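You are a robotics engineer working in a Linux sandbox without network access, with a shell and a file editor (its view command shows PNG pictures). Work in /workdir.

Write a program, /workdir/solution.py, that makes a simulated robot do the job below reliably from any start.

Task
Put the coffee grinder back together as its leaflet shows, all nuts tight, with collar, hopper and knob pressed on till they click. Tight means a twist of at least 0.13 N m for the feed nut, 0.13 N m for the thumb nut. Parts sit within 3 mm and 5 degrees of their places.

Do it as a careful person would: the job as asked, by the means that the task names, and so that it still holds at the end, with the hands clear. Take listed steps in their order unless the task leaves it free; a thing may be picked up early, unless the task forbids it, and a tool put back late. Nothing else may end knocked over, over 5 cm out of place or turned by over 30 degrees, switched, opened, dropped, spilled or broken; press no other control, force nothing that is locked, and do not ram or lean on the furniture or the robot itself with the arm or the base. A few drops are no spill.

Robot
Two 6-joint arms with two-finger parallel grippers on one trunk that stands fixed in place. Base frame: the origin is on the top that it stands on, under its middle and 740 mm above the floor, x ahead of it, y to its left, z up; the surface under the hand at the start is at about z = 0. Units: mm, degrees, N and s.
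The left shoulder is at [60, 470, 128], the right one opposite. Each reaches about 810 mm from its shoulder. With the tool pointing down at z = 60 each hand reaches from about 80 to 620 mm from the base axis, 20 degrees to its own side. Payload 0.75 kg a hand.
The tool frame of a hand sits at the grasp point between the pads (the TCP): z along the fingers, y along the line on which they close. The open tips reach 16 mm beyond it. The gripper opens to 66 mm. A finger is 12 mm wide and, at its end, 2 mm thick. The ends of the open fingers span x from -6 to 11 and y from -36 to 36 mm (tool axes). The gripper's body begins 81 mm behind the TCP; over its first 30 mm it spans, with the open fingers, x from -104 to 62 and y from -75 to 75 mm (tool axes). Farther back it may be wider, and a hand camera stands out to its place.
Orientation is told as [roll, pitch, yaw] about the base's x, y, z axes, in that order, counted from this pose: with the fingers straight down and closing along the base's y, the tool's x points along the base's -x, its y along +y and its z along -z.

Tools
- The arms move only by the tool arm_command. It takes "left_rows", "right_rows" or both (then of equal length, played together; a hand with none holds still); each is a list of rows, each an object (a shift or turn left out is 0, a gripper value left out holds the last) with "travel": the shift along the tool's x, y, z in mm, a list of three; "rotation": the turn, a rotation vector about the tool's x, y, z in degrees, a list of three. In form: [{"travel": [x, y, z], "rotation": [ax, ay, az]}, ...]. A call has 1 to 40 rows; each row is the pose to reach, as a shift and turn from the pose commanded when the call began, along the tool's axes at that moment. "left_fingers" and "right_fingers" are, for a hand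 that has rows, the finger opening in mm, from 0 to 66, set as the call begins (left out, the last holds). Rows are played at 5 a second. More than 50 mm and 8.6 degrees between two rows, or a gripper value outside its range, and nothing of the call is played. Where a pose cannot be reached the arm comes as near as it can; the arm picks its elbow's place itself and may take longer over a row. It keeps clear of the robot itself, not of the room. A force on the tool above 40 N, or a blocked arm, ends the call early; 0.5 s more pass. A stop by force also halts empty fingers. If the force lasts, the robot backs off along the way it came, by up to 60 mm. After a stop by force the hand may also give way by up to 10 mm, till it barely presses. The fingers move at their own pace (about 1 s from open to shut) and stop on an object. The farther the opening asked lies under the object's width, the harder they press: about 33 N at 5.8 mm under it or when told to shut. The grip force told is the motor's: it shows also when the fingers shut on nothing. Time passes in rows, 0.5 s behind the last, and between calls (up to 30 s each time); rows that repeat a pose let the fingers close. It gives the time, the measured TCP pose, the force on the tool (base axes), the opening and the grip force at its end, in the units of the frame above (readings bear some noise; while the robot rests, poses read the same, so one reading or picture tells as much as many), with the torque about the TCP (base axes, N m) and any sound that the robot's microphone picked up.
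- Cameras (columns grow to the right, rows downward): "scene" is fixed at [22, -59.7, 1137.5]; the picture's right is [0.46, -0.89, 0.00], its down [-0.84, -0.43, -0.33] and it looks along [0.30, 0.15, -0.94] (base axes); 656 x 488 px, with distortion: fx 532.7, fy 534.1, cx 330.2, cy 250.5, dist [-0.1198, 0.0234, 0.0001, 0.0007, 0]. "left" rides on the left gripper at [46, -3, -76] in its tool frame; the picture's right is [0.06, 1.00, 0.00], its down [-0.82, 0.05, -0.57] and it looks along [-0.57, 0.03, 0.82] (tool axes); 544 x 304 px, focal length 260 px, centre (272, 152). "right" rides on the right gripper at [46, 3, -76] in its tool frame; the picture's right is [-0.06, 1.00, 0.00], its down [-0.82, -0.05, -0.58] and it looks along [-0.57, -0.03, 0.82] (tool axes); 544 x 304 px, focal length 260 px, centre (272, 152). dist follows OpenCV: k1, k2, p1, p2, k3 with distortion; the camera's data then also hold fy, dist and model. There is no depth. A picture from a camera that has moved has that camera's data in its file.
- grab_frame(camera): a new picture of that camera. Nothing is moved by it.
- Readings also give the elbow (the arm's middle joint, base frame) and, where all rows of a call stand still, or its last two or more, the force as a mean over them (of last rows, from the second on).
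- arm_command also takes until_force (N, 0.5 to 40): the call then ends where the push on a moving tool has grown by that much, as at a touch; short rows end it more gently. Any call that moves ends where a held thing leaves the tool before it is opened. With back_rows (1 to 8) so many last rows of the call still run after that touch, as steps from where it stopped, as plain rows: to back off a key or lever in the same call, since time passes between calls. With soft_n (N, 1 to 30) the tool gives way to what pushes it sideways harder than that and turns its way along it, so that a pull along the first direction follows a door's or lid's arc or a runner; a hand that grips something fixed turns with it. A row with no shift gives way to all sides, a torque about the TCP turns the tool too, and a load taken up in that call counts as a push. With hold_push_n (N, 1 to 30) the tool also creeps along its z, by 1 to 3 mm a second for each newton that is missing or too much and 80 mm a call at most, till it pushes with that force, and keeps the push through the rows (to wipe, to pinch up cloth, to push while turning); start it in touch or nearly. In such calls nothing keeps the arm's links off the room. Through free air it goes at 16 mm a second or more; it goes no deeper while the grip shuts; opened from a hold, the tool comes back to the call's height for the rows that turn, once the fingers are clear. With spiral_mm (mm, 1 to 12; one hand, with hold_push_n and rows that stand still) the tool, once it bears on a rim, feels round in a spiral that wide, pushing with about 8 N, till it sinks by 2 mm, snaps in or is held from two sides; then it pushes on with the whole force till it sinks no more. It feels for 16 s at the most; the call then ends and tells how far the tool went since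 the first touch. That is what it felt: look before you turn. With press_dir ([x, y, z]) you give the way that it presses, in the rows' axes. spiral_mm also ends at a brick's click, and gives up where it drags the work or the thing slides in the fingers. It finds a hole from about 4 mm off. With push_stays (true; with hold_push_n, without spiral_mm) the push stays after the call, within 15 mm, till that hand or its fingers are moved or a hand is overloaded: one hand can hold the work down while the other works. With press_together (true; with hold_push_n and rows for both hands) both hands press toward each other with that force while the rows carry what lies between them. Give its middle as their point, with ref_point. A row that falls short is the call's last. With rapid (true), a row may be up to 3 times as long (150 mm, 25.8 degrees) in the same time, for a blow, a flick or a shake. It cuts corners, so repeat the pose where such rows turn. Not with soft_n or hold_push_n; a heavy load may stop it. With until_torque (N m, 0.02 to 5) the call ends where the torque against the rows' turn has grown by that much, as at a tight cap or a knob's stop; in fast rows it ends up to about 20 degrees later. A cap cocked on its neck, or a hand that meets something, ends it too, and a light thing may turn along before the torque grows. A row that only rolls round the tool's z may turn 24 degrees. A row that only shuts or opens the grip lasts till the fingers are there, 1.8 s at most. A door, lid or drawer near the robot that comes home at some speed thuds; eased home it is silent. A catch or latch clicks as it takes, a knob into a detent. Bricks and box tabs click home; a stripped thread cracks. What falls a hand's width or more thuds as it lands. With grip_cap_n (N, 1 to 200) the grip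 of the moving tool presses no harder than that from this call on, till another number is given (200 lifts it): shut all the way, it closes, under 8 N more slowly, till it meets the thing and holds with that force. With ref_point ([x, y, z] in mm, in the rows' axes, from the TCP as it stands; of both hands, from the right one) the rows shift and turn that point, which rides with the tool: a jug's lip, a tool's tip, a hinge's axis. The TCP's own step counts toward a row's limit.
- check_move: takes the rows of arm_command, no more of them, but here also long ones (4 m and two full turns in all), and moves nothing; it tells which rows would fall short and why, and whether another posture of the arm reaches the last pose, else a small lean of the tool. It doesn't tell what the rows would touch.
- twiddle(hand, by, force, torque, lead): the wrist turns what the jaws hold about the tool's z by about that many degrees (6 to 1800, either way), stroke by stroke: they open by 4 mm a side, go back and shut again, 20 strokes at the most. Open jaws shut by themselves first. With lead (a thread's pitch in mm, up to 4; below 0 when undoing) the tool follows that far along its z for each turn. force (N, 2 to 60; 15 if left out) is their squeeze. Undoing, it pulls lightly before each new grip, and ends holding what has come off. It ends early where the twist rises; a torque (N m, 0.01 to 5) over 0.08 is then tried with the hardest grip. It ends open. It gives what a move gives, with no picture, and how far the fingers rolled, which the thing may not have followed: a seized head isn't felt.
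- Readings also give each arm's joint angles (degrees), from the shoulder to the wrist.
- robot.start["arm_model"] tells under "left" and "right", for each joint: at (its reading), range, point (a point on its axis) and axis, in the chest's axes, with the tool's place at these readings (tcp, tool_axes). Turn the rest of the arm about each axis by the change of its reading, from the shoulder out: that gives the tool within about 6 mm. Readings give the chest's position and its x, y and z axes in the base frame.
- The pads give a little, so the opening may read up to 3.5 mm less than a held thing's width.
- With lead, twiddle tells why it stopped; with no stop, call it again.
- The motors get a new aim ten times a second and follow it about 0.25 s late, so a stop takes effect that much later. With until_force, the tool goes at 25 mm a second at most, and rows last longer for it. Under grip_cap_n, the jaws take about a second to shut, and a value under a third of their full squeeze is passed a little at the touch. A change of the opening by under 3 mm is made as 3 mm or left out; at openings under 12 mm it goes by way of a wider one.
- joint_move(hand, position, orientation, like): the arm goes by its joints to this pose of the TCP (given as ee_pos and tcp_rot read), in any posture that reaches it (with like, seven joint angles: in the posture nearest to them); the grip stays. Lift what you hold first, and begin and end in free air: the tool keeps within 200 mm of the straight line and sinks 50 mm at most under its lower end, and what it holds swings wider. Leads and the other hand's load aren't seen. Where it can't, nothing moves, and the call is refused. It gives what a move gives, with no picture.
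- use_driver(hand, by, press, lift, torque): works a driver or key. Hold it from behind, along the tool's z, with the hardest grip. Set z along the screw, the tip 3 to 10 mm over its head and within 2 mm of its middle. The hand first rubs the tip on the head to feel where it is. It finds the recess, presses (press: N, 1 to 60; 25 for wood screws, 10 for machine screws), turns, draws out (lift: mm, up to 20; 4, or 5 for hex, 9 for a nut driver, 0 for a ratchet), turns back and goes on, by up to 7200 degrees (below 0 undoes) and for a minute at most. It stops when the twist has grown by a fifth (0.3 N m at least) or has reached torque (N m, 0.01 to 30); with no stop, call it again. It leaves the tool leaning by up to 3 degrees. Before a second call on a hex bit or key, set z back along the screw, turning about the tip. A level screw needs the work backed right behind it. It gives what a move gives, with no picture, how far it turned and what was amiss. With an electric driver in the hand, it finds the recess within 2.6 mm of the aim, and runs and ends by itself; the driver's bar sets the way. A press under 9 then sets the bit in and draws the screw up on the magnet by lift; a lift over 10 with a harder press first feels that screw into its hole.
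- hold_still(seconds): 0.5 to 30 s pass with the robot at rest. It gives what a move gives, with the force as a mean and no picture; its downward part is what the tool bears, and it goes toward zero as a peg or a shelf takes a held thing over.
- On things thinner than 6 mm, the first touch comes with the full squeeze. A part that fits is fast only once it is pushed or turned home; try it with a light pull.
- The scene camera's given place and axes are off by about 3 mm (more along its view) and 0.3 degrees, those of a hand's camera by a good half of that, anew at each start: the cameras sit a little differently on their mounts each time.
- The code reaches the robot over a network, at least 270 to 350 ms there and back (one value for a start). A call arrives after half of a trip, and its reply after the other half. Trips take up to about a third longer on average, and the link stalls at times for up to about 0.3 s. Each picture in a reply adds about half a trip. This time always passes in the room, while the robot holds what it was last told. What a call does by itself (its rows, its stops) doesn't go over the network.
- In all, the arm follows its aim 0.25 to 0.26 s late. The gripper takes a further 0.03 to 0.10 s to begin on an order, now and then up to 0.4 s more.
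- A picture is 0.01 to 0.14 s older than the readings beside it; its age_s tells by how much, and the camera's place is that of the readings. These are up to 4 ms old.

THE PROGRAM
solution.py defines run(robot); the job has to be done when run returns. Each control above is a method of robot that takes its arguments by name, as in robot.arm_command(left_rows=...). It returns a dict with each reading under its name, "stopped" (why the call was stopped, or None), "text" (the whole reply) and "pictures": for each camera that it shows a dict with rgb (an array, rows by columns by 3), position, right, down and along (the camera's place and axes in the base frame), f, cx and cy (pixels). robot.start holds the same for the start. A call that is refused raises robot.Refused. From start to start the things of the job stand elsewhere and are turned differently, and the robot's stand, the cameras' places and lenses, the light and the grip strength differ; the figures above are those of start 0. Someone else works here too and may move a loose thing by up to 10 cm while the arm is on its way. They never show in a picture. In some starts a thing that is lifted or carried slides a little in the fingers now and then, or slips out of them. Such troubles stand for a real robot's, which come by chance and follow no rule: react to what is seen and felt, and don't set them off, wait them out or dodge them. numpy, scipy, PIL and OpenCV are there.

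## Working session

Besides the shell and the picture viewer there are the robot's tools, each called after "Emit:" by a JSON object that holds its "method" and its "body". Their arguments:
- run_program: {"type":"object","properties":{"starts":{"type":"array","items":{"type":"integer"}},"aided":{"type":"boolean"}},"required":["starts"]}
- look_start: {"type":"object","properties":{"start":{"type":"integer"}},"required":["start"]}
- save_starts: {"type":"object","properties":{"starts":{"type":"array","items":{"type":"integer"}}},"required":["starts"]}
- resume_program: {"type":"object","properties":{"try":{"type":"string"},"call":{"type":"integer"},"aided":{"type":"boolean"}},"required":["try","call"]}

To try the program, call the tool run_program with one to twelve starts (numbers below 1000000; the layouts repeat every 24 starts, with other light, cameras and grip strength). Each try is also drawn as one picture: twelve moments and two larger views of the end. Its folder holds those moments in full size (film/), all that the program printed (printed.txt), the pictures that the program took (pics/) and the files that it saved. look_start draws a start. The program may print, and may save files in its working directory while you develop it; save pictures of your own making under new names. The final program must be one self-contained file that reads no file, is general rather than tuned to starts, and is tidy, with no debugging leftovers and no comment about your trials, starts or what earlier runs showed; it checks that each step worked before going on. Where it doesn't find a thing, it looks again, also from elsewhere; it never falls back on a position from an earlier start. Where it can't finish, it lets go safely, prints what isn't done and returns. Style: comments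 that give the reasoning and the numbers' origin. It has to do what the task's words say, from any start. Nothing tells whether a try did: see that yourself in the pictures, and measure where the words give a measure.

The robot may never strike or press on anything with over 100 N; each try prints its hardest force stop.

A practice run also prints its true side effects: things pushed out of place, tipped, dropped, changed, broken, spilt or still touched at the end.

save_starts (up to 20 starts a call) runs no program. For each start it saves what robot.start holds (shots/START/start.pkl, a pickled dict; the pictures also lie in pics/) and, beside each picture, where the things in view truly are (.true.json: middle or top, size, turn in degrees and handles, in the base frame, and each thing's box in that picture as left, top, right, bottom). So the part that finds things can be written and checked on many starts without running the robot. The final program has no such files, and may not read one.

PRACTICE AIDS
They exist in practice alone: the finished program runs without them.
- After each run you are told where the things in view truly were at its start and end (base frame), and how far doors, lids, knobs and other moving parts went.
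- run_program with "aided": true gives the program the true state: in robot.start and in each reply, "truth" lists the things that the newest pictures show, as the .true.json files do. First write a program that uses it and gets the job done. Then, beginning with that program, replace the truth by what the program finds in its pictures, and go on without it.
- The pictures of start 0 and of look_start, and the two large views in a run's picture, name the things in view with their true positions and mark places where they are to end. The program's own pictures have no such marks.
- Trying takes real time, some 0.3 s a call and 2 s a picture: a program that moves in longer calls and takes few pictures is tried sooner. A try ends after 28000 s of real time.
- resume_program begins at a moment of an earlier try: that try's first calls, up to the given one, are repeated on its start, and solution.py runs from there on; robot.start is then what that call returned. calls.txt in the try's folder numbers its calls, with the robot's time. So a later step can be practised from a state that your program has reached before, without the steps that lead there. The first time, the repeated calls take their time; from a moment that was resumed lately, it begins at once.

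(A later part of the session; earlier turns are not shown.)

View /tmp/a.png

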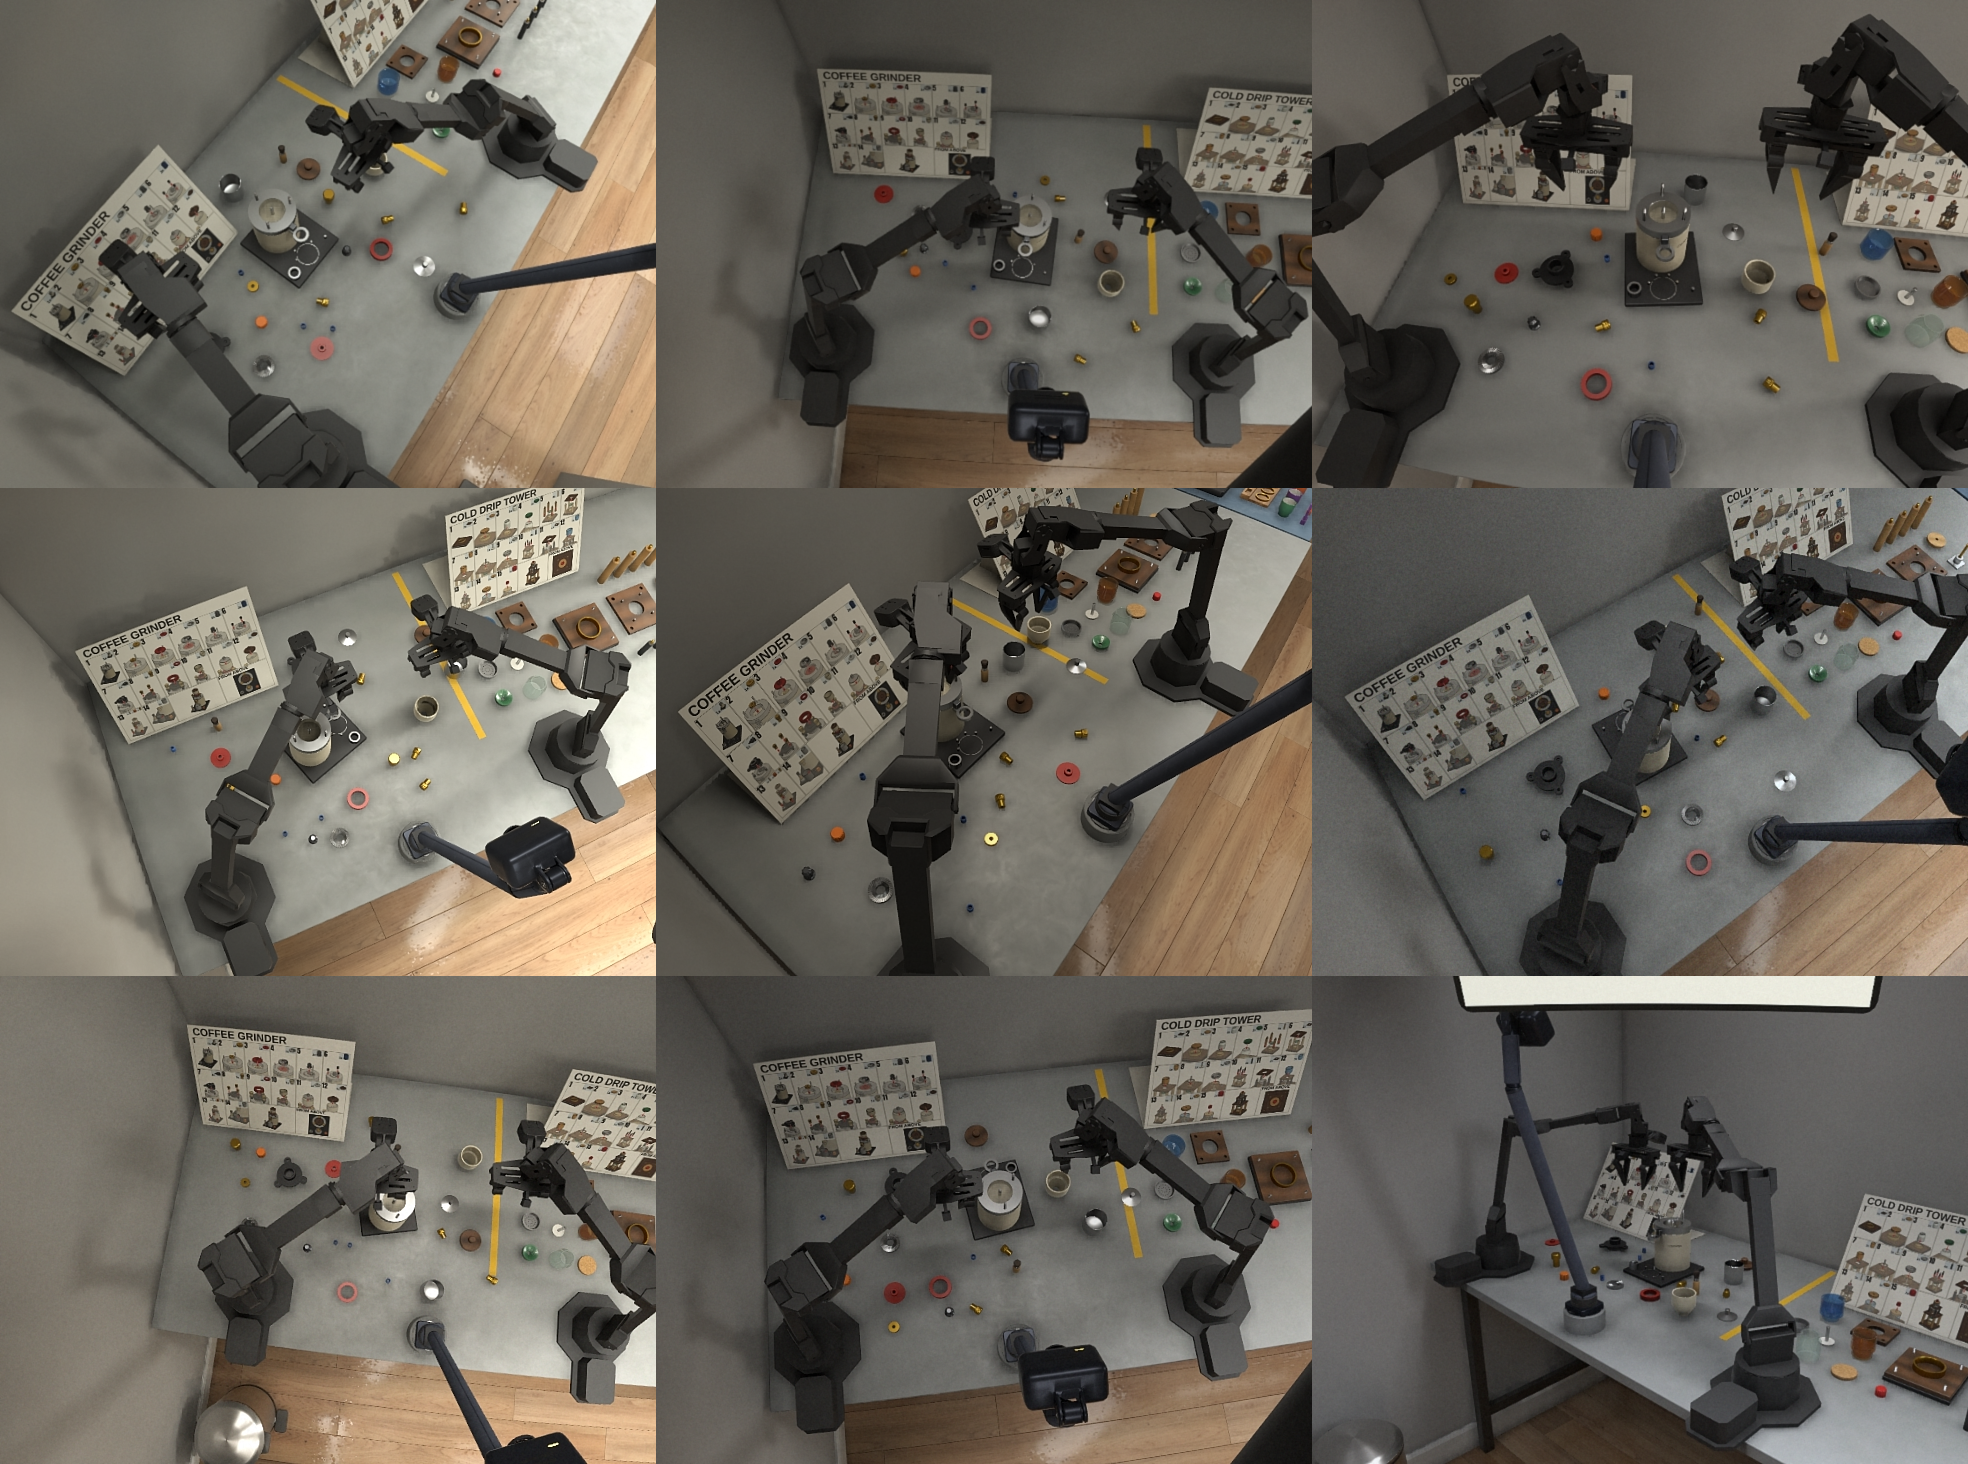

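View /tmp/b.png

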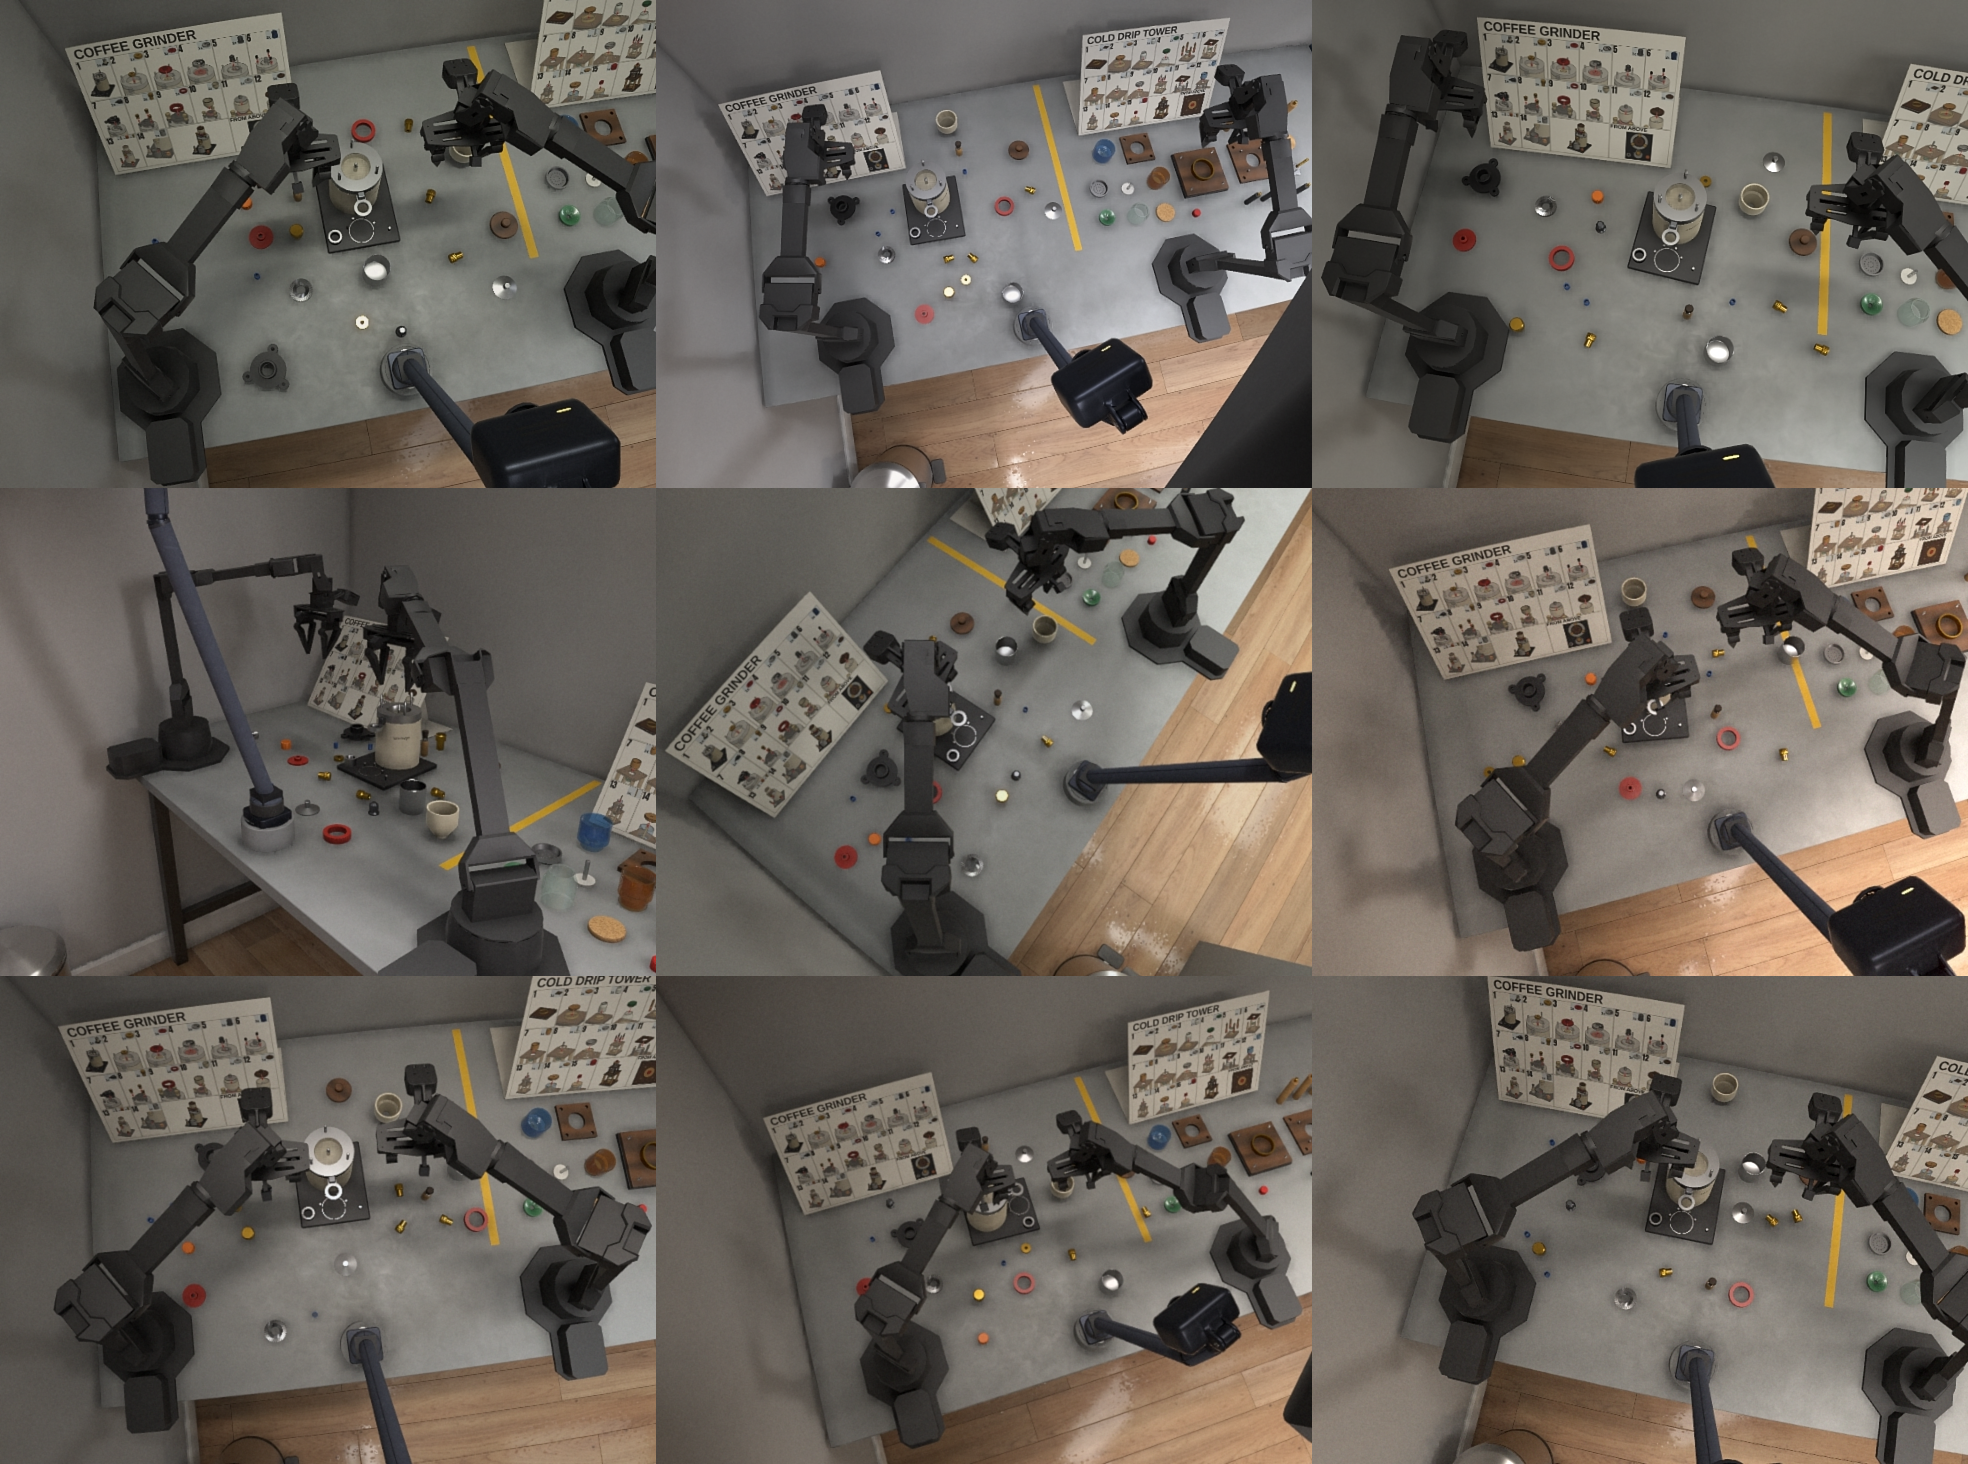

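```bash
cd /workdir; mkdir -p dev; cat > dev/geo.py <<'E'
import numpy as np, cv2, json, pickle
def ray(cam,uv):
    uv=np.atleast_2d(np.array(uv,float))
    K=np.array([[cam['f'],0,cam['cx']],[0,cam.get('fy',cam['f']),cam['cy']],[0,0,1]])
    n=cv2.undistortPoints(uv[:,None],K,np.array(cam.get('dist',[0,0,0,0,0]),float))[:,0]
    return n[:,:1]*np.array(cam['right'])+n[:,1:]*np.array(cam['down'])+np.array(cam['along'])
def onz(cam,uv,z=0):
    d=ray(cam,uv);p=np.array(cam['position'])
    return p+d*((z-p[2])/d[:,2])[:,None]
E
python3 -c "
import sys;sys.path.insert(0,'dev')
from geo import *
c=json.load(open('shots/0/pics/000_scene.json'))
print(onz(c,[(191,125),(342,192)]))
for z in (150,200,250,300): print(onz(c,[(202,5),(379,76)],z))
"

```

```text
[[516.62622855 587.75274115   0.        ]
 [522.47468915 166.16955366   0.        ]]
[[753.99337113 669.05773371 150.        ]
 [753.82247966 192.55789618 150.        ]]
[[716.93041563 632.15860795 200.        ]
 [716.76817689 179.78534448 200.        ]]
[[679.86746013 595.25948219 250.        ]
 [679.71387413 167.01279277 250.        ]]
[[642.80450463 558.36035643 300.        ]
 [642.65957136 154.24024107 300.        ]]
```

```bash
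cd /workdir; cat > solution.py <<'E'
import numpy as np, os, sys, pickle, time
from scipy.spatial.transform import Rotation as Ro
R0=np.diag([-1.,1,-1])
def rot(rpy): return Ro.from_euler('xyz',rpy,degrees=True).as_matrix()@R0
def run(robot):
    print(os.getcwd(), os.listdir('.'), sys.version, os.path.exists('/workdir/dev'))
    print([m for m in dir(robot) if not m.startswith('_')])
    s=robot.start
    print(s.get('truth'))
    p=np.array(s['left_ee_pos']);R=rot(s['left_tcp_rot'])
    def go(p1,R1,**k):
        nonlocal p,R
        d=R.T@(p1-p); w=Ro.from_matrix(R.T@R1).as_rotvec(degrees=True)
        n=int(max(1,np.ceil(np.linalg.norm(d)/35),np.ceil(np.linalg.norm(w)/8)))
        rows=[dict(travel=list(d*(i+1)/n),rotation=list(w*(i+1)/n)) for i in range(n)]
        r=robot.arm_command(left_rows=rows,**k)
        p,R=p1,R1
        return r
    nrm=np.array([-0.87,0,0.5]); up=np.array([0.5,0,0.87])
    Rv=rot([0,-40,0])
    cam=np.array([46,-3,-76.])
    first=True
    for h in (235,155,75):
        ys=(235,375,515)
        for y in (ys if h!=155 else ys[::-1]):
            tgt=np.array([520,y,0])+up*h
            c=tgt+nrm*125
            r=go(c-Rv@cam,Rv)
            print(r['text'] if first else (r['left_ee_pos'],r['left_tcp_rot'],np.round(p,1)), list(r['pictures']))
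            if first: print({k:v for k,v in r.items() if k not in('pictures','text')})
            first=False
            if 'left' not in r['pictures']:
                r=robot.grab_frame(camera='left')
E
```

```text
(no output)
```

Emit:
{"method": "run_program", "body": {"starts": [0], "aided": true}}

```text
start 0: the program ran to its end; ended at 19 s after 18 calls; force stops 0; side effects: none; picture: runs/003_start0/film.png
truly, at the start (base frame, mm): grinder motor base middle [315.0, 67.0, 88.0], turned 91.0 degrees; thrust washer middle [423.0, 463.0, 4.0], turned 69.0 degrees; burr carrier middle [177.0, 326.0, 6.0], turned 45.0 degrees; lower burr middle [132.0, 170.0, 4.0], turned 175.0 degrees; die spring middle [276.0, 280.0, 8.0], turned 89.0 degrees; die spring middle [409.0, 538.0, 8.0], turned -146.0 degrees; die spring middle [256.0, 418.0, 8.0], turned -59.0 degrees; upper burr holder middle [382.0, 274.0, 17.0], turned -129.0 degrees; bean guard middle [135.0, 15.0, 11.0], turned 105.0 degrees; hopper lid middle [318.0, -289.0, 15.0], turned -136.0 degrees; grounds spout middle [443.0, 114.0, 21.0], turned -70.0 degrees; cleaning brush middle [406.0, -103.0, 34.0], turned -165.0 degrees; dosing cup middle [465.0, -178.0, 28.0], turned 102.0 degrees; feed nut middle [237.0, 204.0, 13.0], turned -142.0 degrees; thumb nut middle [591.0, -40.0, 10.0], turned 97.0 degrees; thumb nut middle [511.0, 128.0, 10.0], turned -69.0 degrees
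truly, at the end (base frame, mm): grinder motor base middle [315.0, 67.0, 88.0], turned 91.0 degrees; thrust washer middle [423.0, 463.0, 4.0], turned 69.0 degrees; burr carrier middle [177.0, 326.0, 6.0], turned 45.0 degrees; lower burr middle [132.0, 170.0, 4.0], turned 175.0 degrees; die spring middle [276.0, 280.0, 8.0], turned 89.0 degrees; die spring middle [409.0, 538.0, 8.0], turned -146.0 degrees; die spring middle [256.0, 418.0, 8.0], turned -59.0 degrees; upper burr holder middle [382.0, 274.0, 17.0], turned -129.0 degrees; bean guard middle [135.0, 15.0, 11.0], turned 105.0 degrees; hopper lid middle [318.0, -289.0, 15.0], turned -136.0 degrees; grounds spout middle [443.0, 114.0, 21.0], turned -70.0 degrees; cleaning brush middle [406.0, -103.0, 34.0], turned -165.0 degrees; dosing cup middle [465.0, -178.0, 28.0], turned 102.0 degrees; feed nut middle [237.0, 204.0, 13.0], turned -142.0 degrees; thumb nut middle [591.0, -40.0, 10.0], turned 97.0 degrees; thumb nut middle [511.0, 128.0, 10.0], turned -69.0 degrees
ntre': [177.0, 326.0, 6.0], 'size': [52.0, 52.0, 12.0], 'yaw': 45.0, 'tilt': 0, 'foot_top_z': [0.0, 13.0]}, {'name': 'lower burr', 'centre': [132.0, 170.0, 4.0], 'size': [48.0, 48.0, 8.0], 'yaw': 175.0, 'tilt': 0, 'foot_top_z': [0.0, 8.0]}, {'name': 'die spring', 'centre': [276.0, 280.0, 8.0], 'size': [12.0, 12.0, 15.0], 'yaw': 89.0, 'tilt': 0, 'foot_top_z': [0.0, 15.0]}, {'name': 'die spring', 'centre': [409.0, 538.0, 8.0], 'size': [12.0, 12.0, 15.0], 'yaw': -146.0, 'tilt': 0, 'foot_top_z': [0.0, 15.0]}, {'name': 'die spring', 'centre': [256.0, 418.0, 8.0], 'size': [12.0, 12.0, 15.0], 'yaw': -59.0, 'tilt': 0, 'foot_top_z': [0.0, 15.0]}, {'name': 'upper burr holder', 'centre': [382.0, 274.0, 17.0], 'size': [94.0, 88.0, 34.0], 'yaw': -129.0, 'tilt':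 0, 'foot_top_z': [0.0, 35.0]}, {'name': 'bean guard', 'centre': [135.0, 15.0, 11.0], 'size': [51.0, 51.0, 22.0], 'yaw': 105.0, 'tilt': 0, 'foot_top_z': [0.0, 22.0]}, {'name': 'hopper lid', 'centre': [318.0, -289.0, 15.0], 'size': [61.0, 61.0, 29.0], 'yaw': -136.0, 'tilt': 0, 'foot_top_z': [0.0, 29.0]}, {'name': 'grounds spout', 'centre': [443.0, 114.0, 21.0], 'size': [28.0, 28.0, 42.0], 'yaw': -70.0, 'tilt': 0, 'foot_top_z': [0.0, 42.0]}, {'name': 'cleaning brush', 'centre': [406.0, -103.0, 34.0], 'size': [18.0, 18.0, 67.0], 'yaw': -165.0, 'tilt': 0, 'foot_top_z': [0.0, 67.0]}, {'name': 'dosing cup', 'centre': [465.0, -178.0, 28.0], 'size': [54.0, 54.0, 55.0], 'yaw': 102.0, 'tilt': 0, 'foot_top_z': [0.0, 55.0]}, {'name': 'feed nut', 'centre': [237.0, 204.0, 13.0], 'size': [22.0, 22.0, 25.0], 'yaw': -142.0, 'tilt': 0, 'foot_top_z': [0.0, 25.0]}, {'name': 'thumb nut', 'centre': [591.0, -40.0, 10.0], 'size': [20.0, 20.0, 27.0], 'yaw': 97.0, 'tilt': 90, 'foot_top_z': [0.0, 20.0]}, {'name': 'thumb nut', 'centre': [511.0, 128.0, 10.0], 'size': [20.0, 20.0, 27.0], 'yaw': -69.0, 'tilt': 90, 'foot_top_z': [0.0, 20.0]}]}
([617.6, 377.3, 215.8], [-0.3, -38.0, 0.4], array([612.8, 378. , 238.3])) []
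([615.5, 516.6, 219.1], [-1.3, -38.0, 1.0], array([612.8, 518. , 238.3])) []
([575.1, 516.6, 154.4], [-1.5, -38.0, 0.8], array([572.8, 518. , 168.7])) []
([570.7, 379.2, 167.2], [-1.2, -39.5, 0.8], array([572.8, 378. , 168.7])) []
([570.6, 241.3, 171.3], [-0.9, -39.7, 0.5], array([572.8, 238. , 168.7])) []
([533.8, 238.5, 94.3], [0.0, -39.0, 0.5], array([532.8, 238. ,  99.1])) []
([533.7, 377.1, 89.4], [-0.1, -38.4, 0.0], array([532.8, 378. ,  99.1])) []
([529.6, 517.0, 85.7], [-1.1, -38.8, 0.4], array([532.8, 518. ,  99.1])) []
```

```bash
cd /workdir; ls -R runs/003_start0; cat runs/003_start0/calls.txt | cut -c1-250; grep -v "^\[{'name" runs/003_start0/printed.txt | cut -c1-1500 | head -60; python3 - <<'E'
from PIL import Image
import glob
fs=sorted(glob.glob('runs/003_start0/pics/*left.png'))
print(fs)
fs=[f for f in fs if '000_' not in f]
ims=[Image.open(f).rotate(180) for f in fs]
M=Image.new('RGB',(544*3,304*3))
order=[2,1,0,3,4,5,8,7,6]
for k,i in enumerate(order): M.paste(ims[i],((k%3)*544,(k//3)*304))
M.save('/tmp/a.png')
E
```

```text
runs/003_start0:
calls.txt
film
film.png
pics
printed.txt
solution.py

runs/003_start0/film:
00_0s.png
01_0s.png
02_7s.png
03_7s.png
04_7s.png
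05_13s.png
06_13s.png
07_19s.png
08_19s.png
09_19s.png
10_19s.png
11_19s.png

runs/003_start0/pics:
000_left.json
000_left.png
000_right.json
000_right.png
000_scene.json
000_scene.png
002_left.json
002_left.png
004_left.json
004_left.png
007_left.json
007_left.png
009_left.json
009_left.png
011_left.json
011_left.png
014_left.json
014_left.png
016_left.json
016_left.png
018_left.json
018_left.png
021_left.json
021_left.png
1 2.5 s arm_command
2 2.8 s grab_frame
3 4.6 s arm_command
4 4.9 s grab_frame
5 6.7 s arm_command
6 7.0 s grab_frame
7 8.5 s arm_command
8 8.8 s grab_frame
9 10.6 s arm_command
10 10.9 s grab_frame
11 12.7 s arm_command
12 13.0 s grab_frame
13 14.6 s arm_command
14 14.9 s grab_frame
15 16.6 s arm_command
16 16.9 s grab_frame
17 18.7 s arm_command
18 19.0 s grab_frame
/workdir/runs/003_start0 ['.link', 'solution.py', 'printed.txt', 'pics'] 3.13.15 (main, Aug  5 2026, 12:25:43) [GCC 15.3.0] True
['Refused', 'start']
t: 2.5
left_ee_pos: [608.2, 239.1, 236.1]
left_tcp_rot: [-0.7, -39.2, 0.7]
left_wrist_force: [-15.1, 7.3, -5.5]
left_torque: [0.05, 0.34, 0.12]
left_gripper_width: 66.0
left_gripper_force: 0.1
left_joint angles: [28.6, 25.1, 0.0, 61.8, -20.3, 59.1, 34.1]
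left_elbow: [219.0, 383.0, 375.1]
right_ee_pos: [337.7, -106.6, 266.0]
right_tcp_rot: [-0.5, 0.4, 0.0]
right_wrist_force: [-3.6, -5.0, -4.4]
right_torque: [0.07, -0.14, 0.03]
right_gripper_width: 66.0
right_gripper_force: 0.1
right_joint angles: [52.6, 23.0, 0.0, 50.6, 0.0, 107.1, 52.5]
right_elbow: [165.1, -333.0, 381.0]
left joints allow a turn about the tool's z of: [210.0, -140.0]
chest position: [0.1, -0.0, 128.0]
chest axes: [[1.0, 0.0, 0.0], [0.0, 1.0, 0.0], [0.0, 0.0, 1.0]] []
{'stopped': None, 't': 2.5, 'left_ee_pos': [608.2, 239.1, 236.1], 'left_tcp_rot': [-0.7, -39.2, 0.7], 'left_wrist_force': [-15.1, 7.3, -5.5], 'left_torque': [0.05, 0.34, 0.12], 'left_gripper_width': 66.0, 'left_gripper_force': 0.1, 'left_joint angles': [28.6, 25.1, 0.0, 61.8, -20.3, 59.1, 34.1], 'left_elbow': [219.0, 383.0, 375.1], 'right_ee_pos': [337.7, -106.6, 266.0], 'right_tcp_rot': [-0.5, 0.4, 0.0], 'right_wrist_force': [-3.6, -5.0, -4.4], 'right_torque': [0.07, -0.14, 0.03], 'right_gripper_width': 66.0, 'right_gripper_force': 0.1, 'right_joint angles': [52.6, 23.0, 0.0, 50.6, 0.0, 107.1, 52.5], 'right_elbow': [165.1, -333.0, 381.0], "left joints allow a turn about the tool's z of": [210.0, -140.0], 'chest position': [0.1, -0.0, 128.0], 'chest axes': [[1.0, 0.0, 0.0], [0.0, 1.0, 0.0], [0.0, 0.0, 1.0]], 'truth': [{'name': 'grinder motor base', 'centre': [315.0, 67.0, 88.0], 'size': [156.0, 184.0, 175.0], 'yaw': 91.0, 'tilt': 0, 'foot_top_z': [0.0, 175.0]}, {'name': 'thrust washer', 'centre': [423.0, 463.0, 4.0], 'size': [26.0, 25.0, 8.0], 'yaw': 69.0, 'tilt': 0, 'foot_top_z': [0.0, 8.0]}, {'name': 'burr carrier', 'centre': [177.0, 326.0, 6.0], 'size': [52.0, 52.0, 12.0], 'yaw': 45.0, 'tilt': 0, 'foot_top_z': [0.0, 13.0]}, {'name': 'lower burr', 'centre': [132.0, 170.0, 4.0], 'size': [48.0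, 48.0, 8.0], 'yaw': 175.0, 'tilt': 0, 'foot_top_z': [0.0, 8.0]}, {'name': 'die spring', 'centre': [276.0, 280.0, 8.0], 'size': [12.0, 12.0, 15.0], 'yaw': 89.0, 'tilt': 0, 'foot_top_z': 
([617.6, 377.3, 215.8], [-0.3, -38.0, 0.4], array([612.8, 378. , 238.3])) []
([615.5, 516.6, 219.1], [-1.3, -38.0, 1.0], array([612.8, 518. , 238.3])) []
([575.1, 516.6, 154.4], [-1.5, -38.0, 0.8], array([572.8, 518. , 168.7])) []
([570.7, 379.2, 167.2], [-1.2, -39.5, 0.8], array([572.8, 378. , 168.7])) []
([570.6, 241.3, 171.3], [-0.9, -39.7, 0.5], array([572.8, 238. , 168.7])) []
([533.8, 238.5, 94.3], [0.0, -39.0, 0.5], array([532.8, 238. ,  99.1])) []
([533.7, 377.1, 89.4], [-0.1, -38.4, 0.0], array([532.8, 378. ,  99.1])) []
([529.6, 517.0, 85.7], [-1.1, -38.8, 0.4], array([532.8, 518. ,  99.1])) []
['runs/003_start0/pics/000_left.png', 'runs/003_start0/pics/002_left.png', 'runs/003_start0/pics/004_left.png', 'runs/003_start0/pics/007_left.png', 'runs/003_start0/pics/009_left.png', 'runs/003_start0/pics/011_left.png', 'runs/003_start0/pics/014_left.png', 'runs/003_start0/pics/016_left.png', 'runs/003_start0/pics/018_left.png', 'runs/003_start0/pics/021_left.png']
```

View /tmp/a.png

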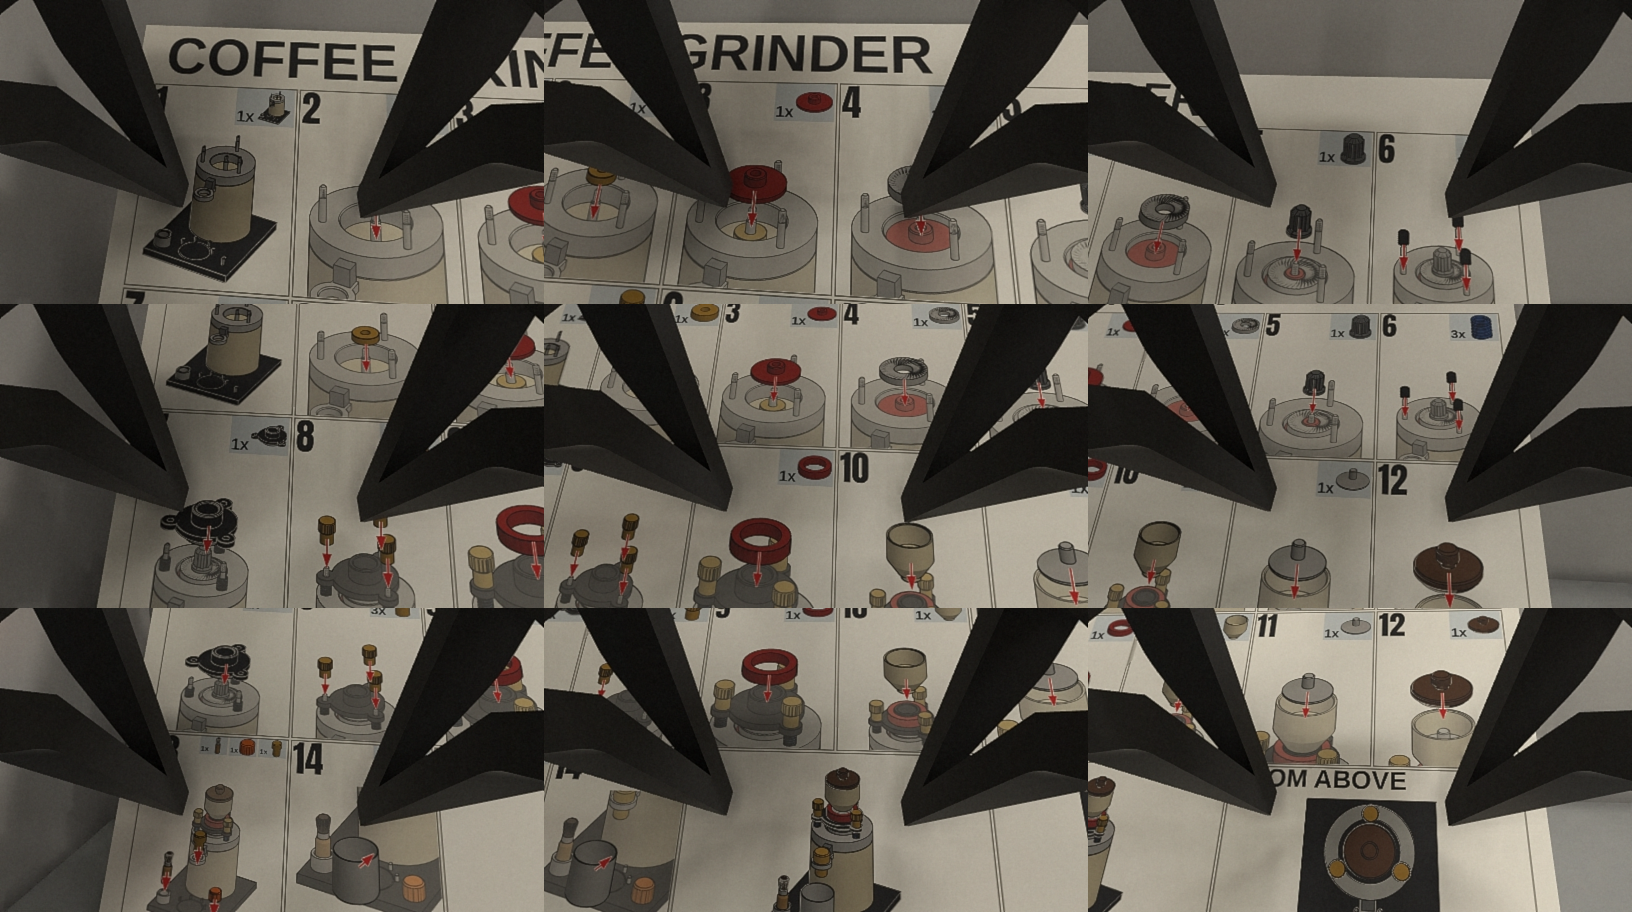

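```bash
cd /workdir; cat > dev/ex.py <<'E'
import numpy as np, os, sys, pickle, time
from scipy.spatial.transform import Rotation as Ro
R0=np.diag([-1.,1,-1])
def rot(rpy): return Ro.from_euler('xyz',rpy,degrees=True).as_matrix()@R0
def rpy(R): return Ro.from_matrix(R@R0).as_euler('xyz',degrees=True)
CAM={'left':np.array([46,-3,-76.]),'right':np.array([46,3,-76.])}
LOG=[]
def save():
    pickle.dump(LOG,open('log.pkl','wb'))
class A:
    def __init__(s,robot,h):
        s.robot=robot;s.h=h;s.r=robot.start
        s.p=np.array(s.r[h+'_ee_pos']);s.R=rot(s.r[h+'_tcp_rot'])
    def log(s,kind,r):
        LOG.append(dict(kind=kind,h=s.h,p=s.p.copy(),R=s.R.copy(),r=r))
    def jm(s,p,R,**k):
        s.r=s.robot.joint_move(hand=s.h,position=[float(x) for x in p],orientation=[float(x) for x in rpy(R)],**k)
        s.p=np.array(p,float);s.R=R;s.log('jm',s.r);return s.r
    def go(s,p1,R1=None,step=35,hold=0,fingers=None,**k):
        p1=np.array(p1,float);R1=s.R if R1 is None else R1
        d=s.R.T@(p1-s.p); w=Ro.from_matrix(s.R.T@R1).as_rotvec(degrees=True)
        n=int(min(40-hold,max(1,np.ceil(np.linalg.norm(d)/step),np.ceil(np.linalg.norm(w)/8))))
        rows=[dict(travel=list(d*(i+1)/n),rotation=list(w*(i+1)/n)) for i in range(n)]
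        rows+=rows[-1:]*hold
        k[s.h+'_rows']=rows
        if fingers is not None: k[s.h+'_fingers']=fingers
        s.r=s.robot.arm_command(**k)
        s.p,s.R=p1,R1;s.log('go',s.r)
        if s.r['stopped']: print('STOP',s.r['stopped'])
        return s.r
    @property
    def mp(s): return np.array(s.r[s.h+'_ee_pos'])
    @property
    def mR(s): return rot(s.r[s.h+'_tcp_rot'])
    def to(s,p,R,**k):
        s.go(p,R,**k)
        s.go(s.p+(np.array(p)-s.mp)*0.8,R)
    def pic(s,cam=None):
        r=s.robot.grab_frame(camera=cam or s.h);s.log('pic',r);return r['pictures'][cam or s.h]
    def look(s,tgt,dist,R,off=0):
        # target appears 'off' degrees from the tool's z as seen from the camera
        d=R@np.array([-np.sin(np.radians(off)),0,np.cos(np.radians(off))])
        s.to(np.array(tgt)-d*dist-R@CAM[s.h],R)
        return s.pic()
E
cat > solution.py <<'E'
import sys; sys.path.insert(0,'/workdir/dev')
from ex import *
def run(robot):
    L=A(robot,'left');Rr=A(robot,'right')
    Rr.go([200,-400,300],rot([0,0,0]))
    up=np.array([0.5,0,0.87])
    L.go([400,300,300],rot([0,-30,0]))
    for y in (550,480,380,270):
        L.look(np.array([520,y,0])+up*48,125,rot([0,-35,0]),20)
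    L.go([400,300,320],rot([0,0,0]))
    b=np.array([283,66,160.])
    for yaw in (-90,-45,0):
        L.go([283,120,300],rot([0,0,yaw]))
        L.look(b,150,rot([0,0,yaw]),20)
    L.go([283,120,300],rot([0,0,-90]))
    L.look(b,150,rot([0,20,-90]),20) if False else None
    L.go([350,250,250],rot([0,0,-90]))
    for tgt,d,R in (([370,67,110],130,rot([0,-20,-90])),([370,67,20],190,rot([0,-20,-90])),([370,67,70],200,rot([0,-50,-90])),([283,67,160],150,rot([0,-60,-90]))):
        L.look(tgt,d,R,20)
    print(robot.grab_frame(camera='scene')['text'])
    save()
E
```

```text
(no output)
```

Emit:
{"method": "run_program", "body": {"starts": [0]}}

```text
start 0: the program ran to its end; ended at 55 s after 42 calls; force stops 0; side effects: none; picture: runs/004_start0/film.png
truly, at the start (base frame, mm): grinder motor base middle [315.0, 67.0, 88.0], turned 91.0 degrees; thrust washer middle [423.0, 463.0, 4.0], turned 69.0 degrees; burr carrier middle [177.0, 326.0, 6.0], turned 45.0 degrees; lower burr middle [132.0, 170.0, 4.0], turned 175.0 degrees; die spring middle [276.0, 280.0, 8.0], turned 89.0 degrees; die spring middle [409.0, 538.0, 8.0], turned -146.0 degrees; die spring middle [256.0, 418.0, 8.0], turned -59.0 degrees; upper burr holder middle [382.0, 274.0, 17.0], turned -129.0 degrees; bean guard middle [135.0, 15.0, 11.0], turned 105.0 degrees; hopper lid middle [318.0, -289.0, 15.0], turned -136.0 degrees; grounds spout middle [443.0, 114.0, 21.0], turned -70.0 degrees; cleaning brush middle [406.0, -103.0, 34.0], turned -165.0 degrees; dosing cup middle [465.0, -178.0, 28.0], turned 102.0 degrees; feed nut middle [237.0, 204.0, 13.0], turned -142.0 degrees; thumb nut middle [591.0, -40.0, 10.0], turned 97.0 degrees; thumb nut middle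 [511.0, 128.0, 10.0], turned -69.0 degrees
truly, at the end (base frame, mm): grinder motor base middle [315.0, 67.0, 88.0], turned 91.0 degrees; thrust washer middle [423.0, 463.0, 4.0], turned 69.0 degrees; burr carrier middle [177.0, 326.0, 6.0], turned 45.0 degrees; lower burr middle [132.0, 170.0, 4.0], turned 175.0 degrees; die spring middle [409.0, 538.0, 8.0], turned -146.0 degrees; die spring middle [256.0, 418.0, 8.0], turned -59.0 degrees; upper burr holder middle [382.0, 274.0, 17.0], turned -129.0 degrees; bean guard middle [135.0, 15.0, 11.0], turned 105.0 degrees; hopper lid middle [318.0, -289.0, 15.0], turned -136.0 degrees; grounds spout middle [443.0, 114.0, 21.0], turned -70.0 degrees; cleaning brush middle [406.0, -103.0, 34.0], turned -165.0 degrees; dosing cup middle [465.0, -178.0, 28.0], turned 102.0 degrees; feed nut middle [237.0, 204.0, 13.0], turned -142.0 degrees; thumb nut middle [591.0, -40.0, 10.0], turned 97.0 degrees; thumb nut middle [511.0, 128.0, 10.0], turned -69.0 degrees; thumb nut middle [91.0, -101.0, 10.0], turned -16.0 degrees
taken
```

```bash
cd /workdir; cat > dev/m.py <<'E'
import sys
from PIL import Image, ImageDraw
def mont(files,out='/tmp/a.png',cols=2,scale=1,rot=0,crop=None,label=True):
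    ims=[]
    for f in files:
        i=Image.open(f).convert('RGB') if isinstance(f,str) else Image.fromarray(f)
        if rot: i=i.rotate(rot)
        if crop: i=i.crop(crop)
        i=i.resize((int(i.width*scale),int(i.height*scale)),Image.BICUBIC)
        if label and isinstance(f,str): ImageDraw.Draw(i).text((2,2),f.split('/')[-1],fill=(255,255,0))
        ims.append(i)
    w=max(i.width for i in ims);h=max(i.height for i in ims)
    rows=(len(ims)+cols-1)//cols
    M=Image.new('RGB',(w*cols,h*rows))
    for k,i in enumerate(ims): M.paste(i,((k%cols)*w,(k//cols)*h))
    M.save(out)
E
python3 - <<'E'
import sys,glob;sys.path.insert(0,'dev')
from m import *
fs=sorted(glob.glob('runs/004_start0/pics/*left.png'))[1:]
mont(fs[:4],'/tmp/a.png',2,2.2,180,(110,90,440,304))
mont(fs[4:],'/tmp/b.png',3,1.1,180)
E
```

```text
(no output)
```

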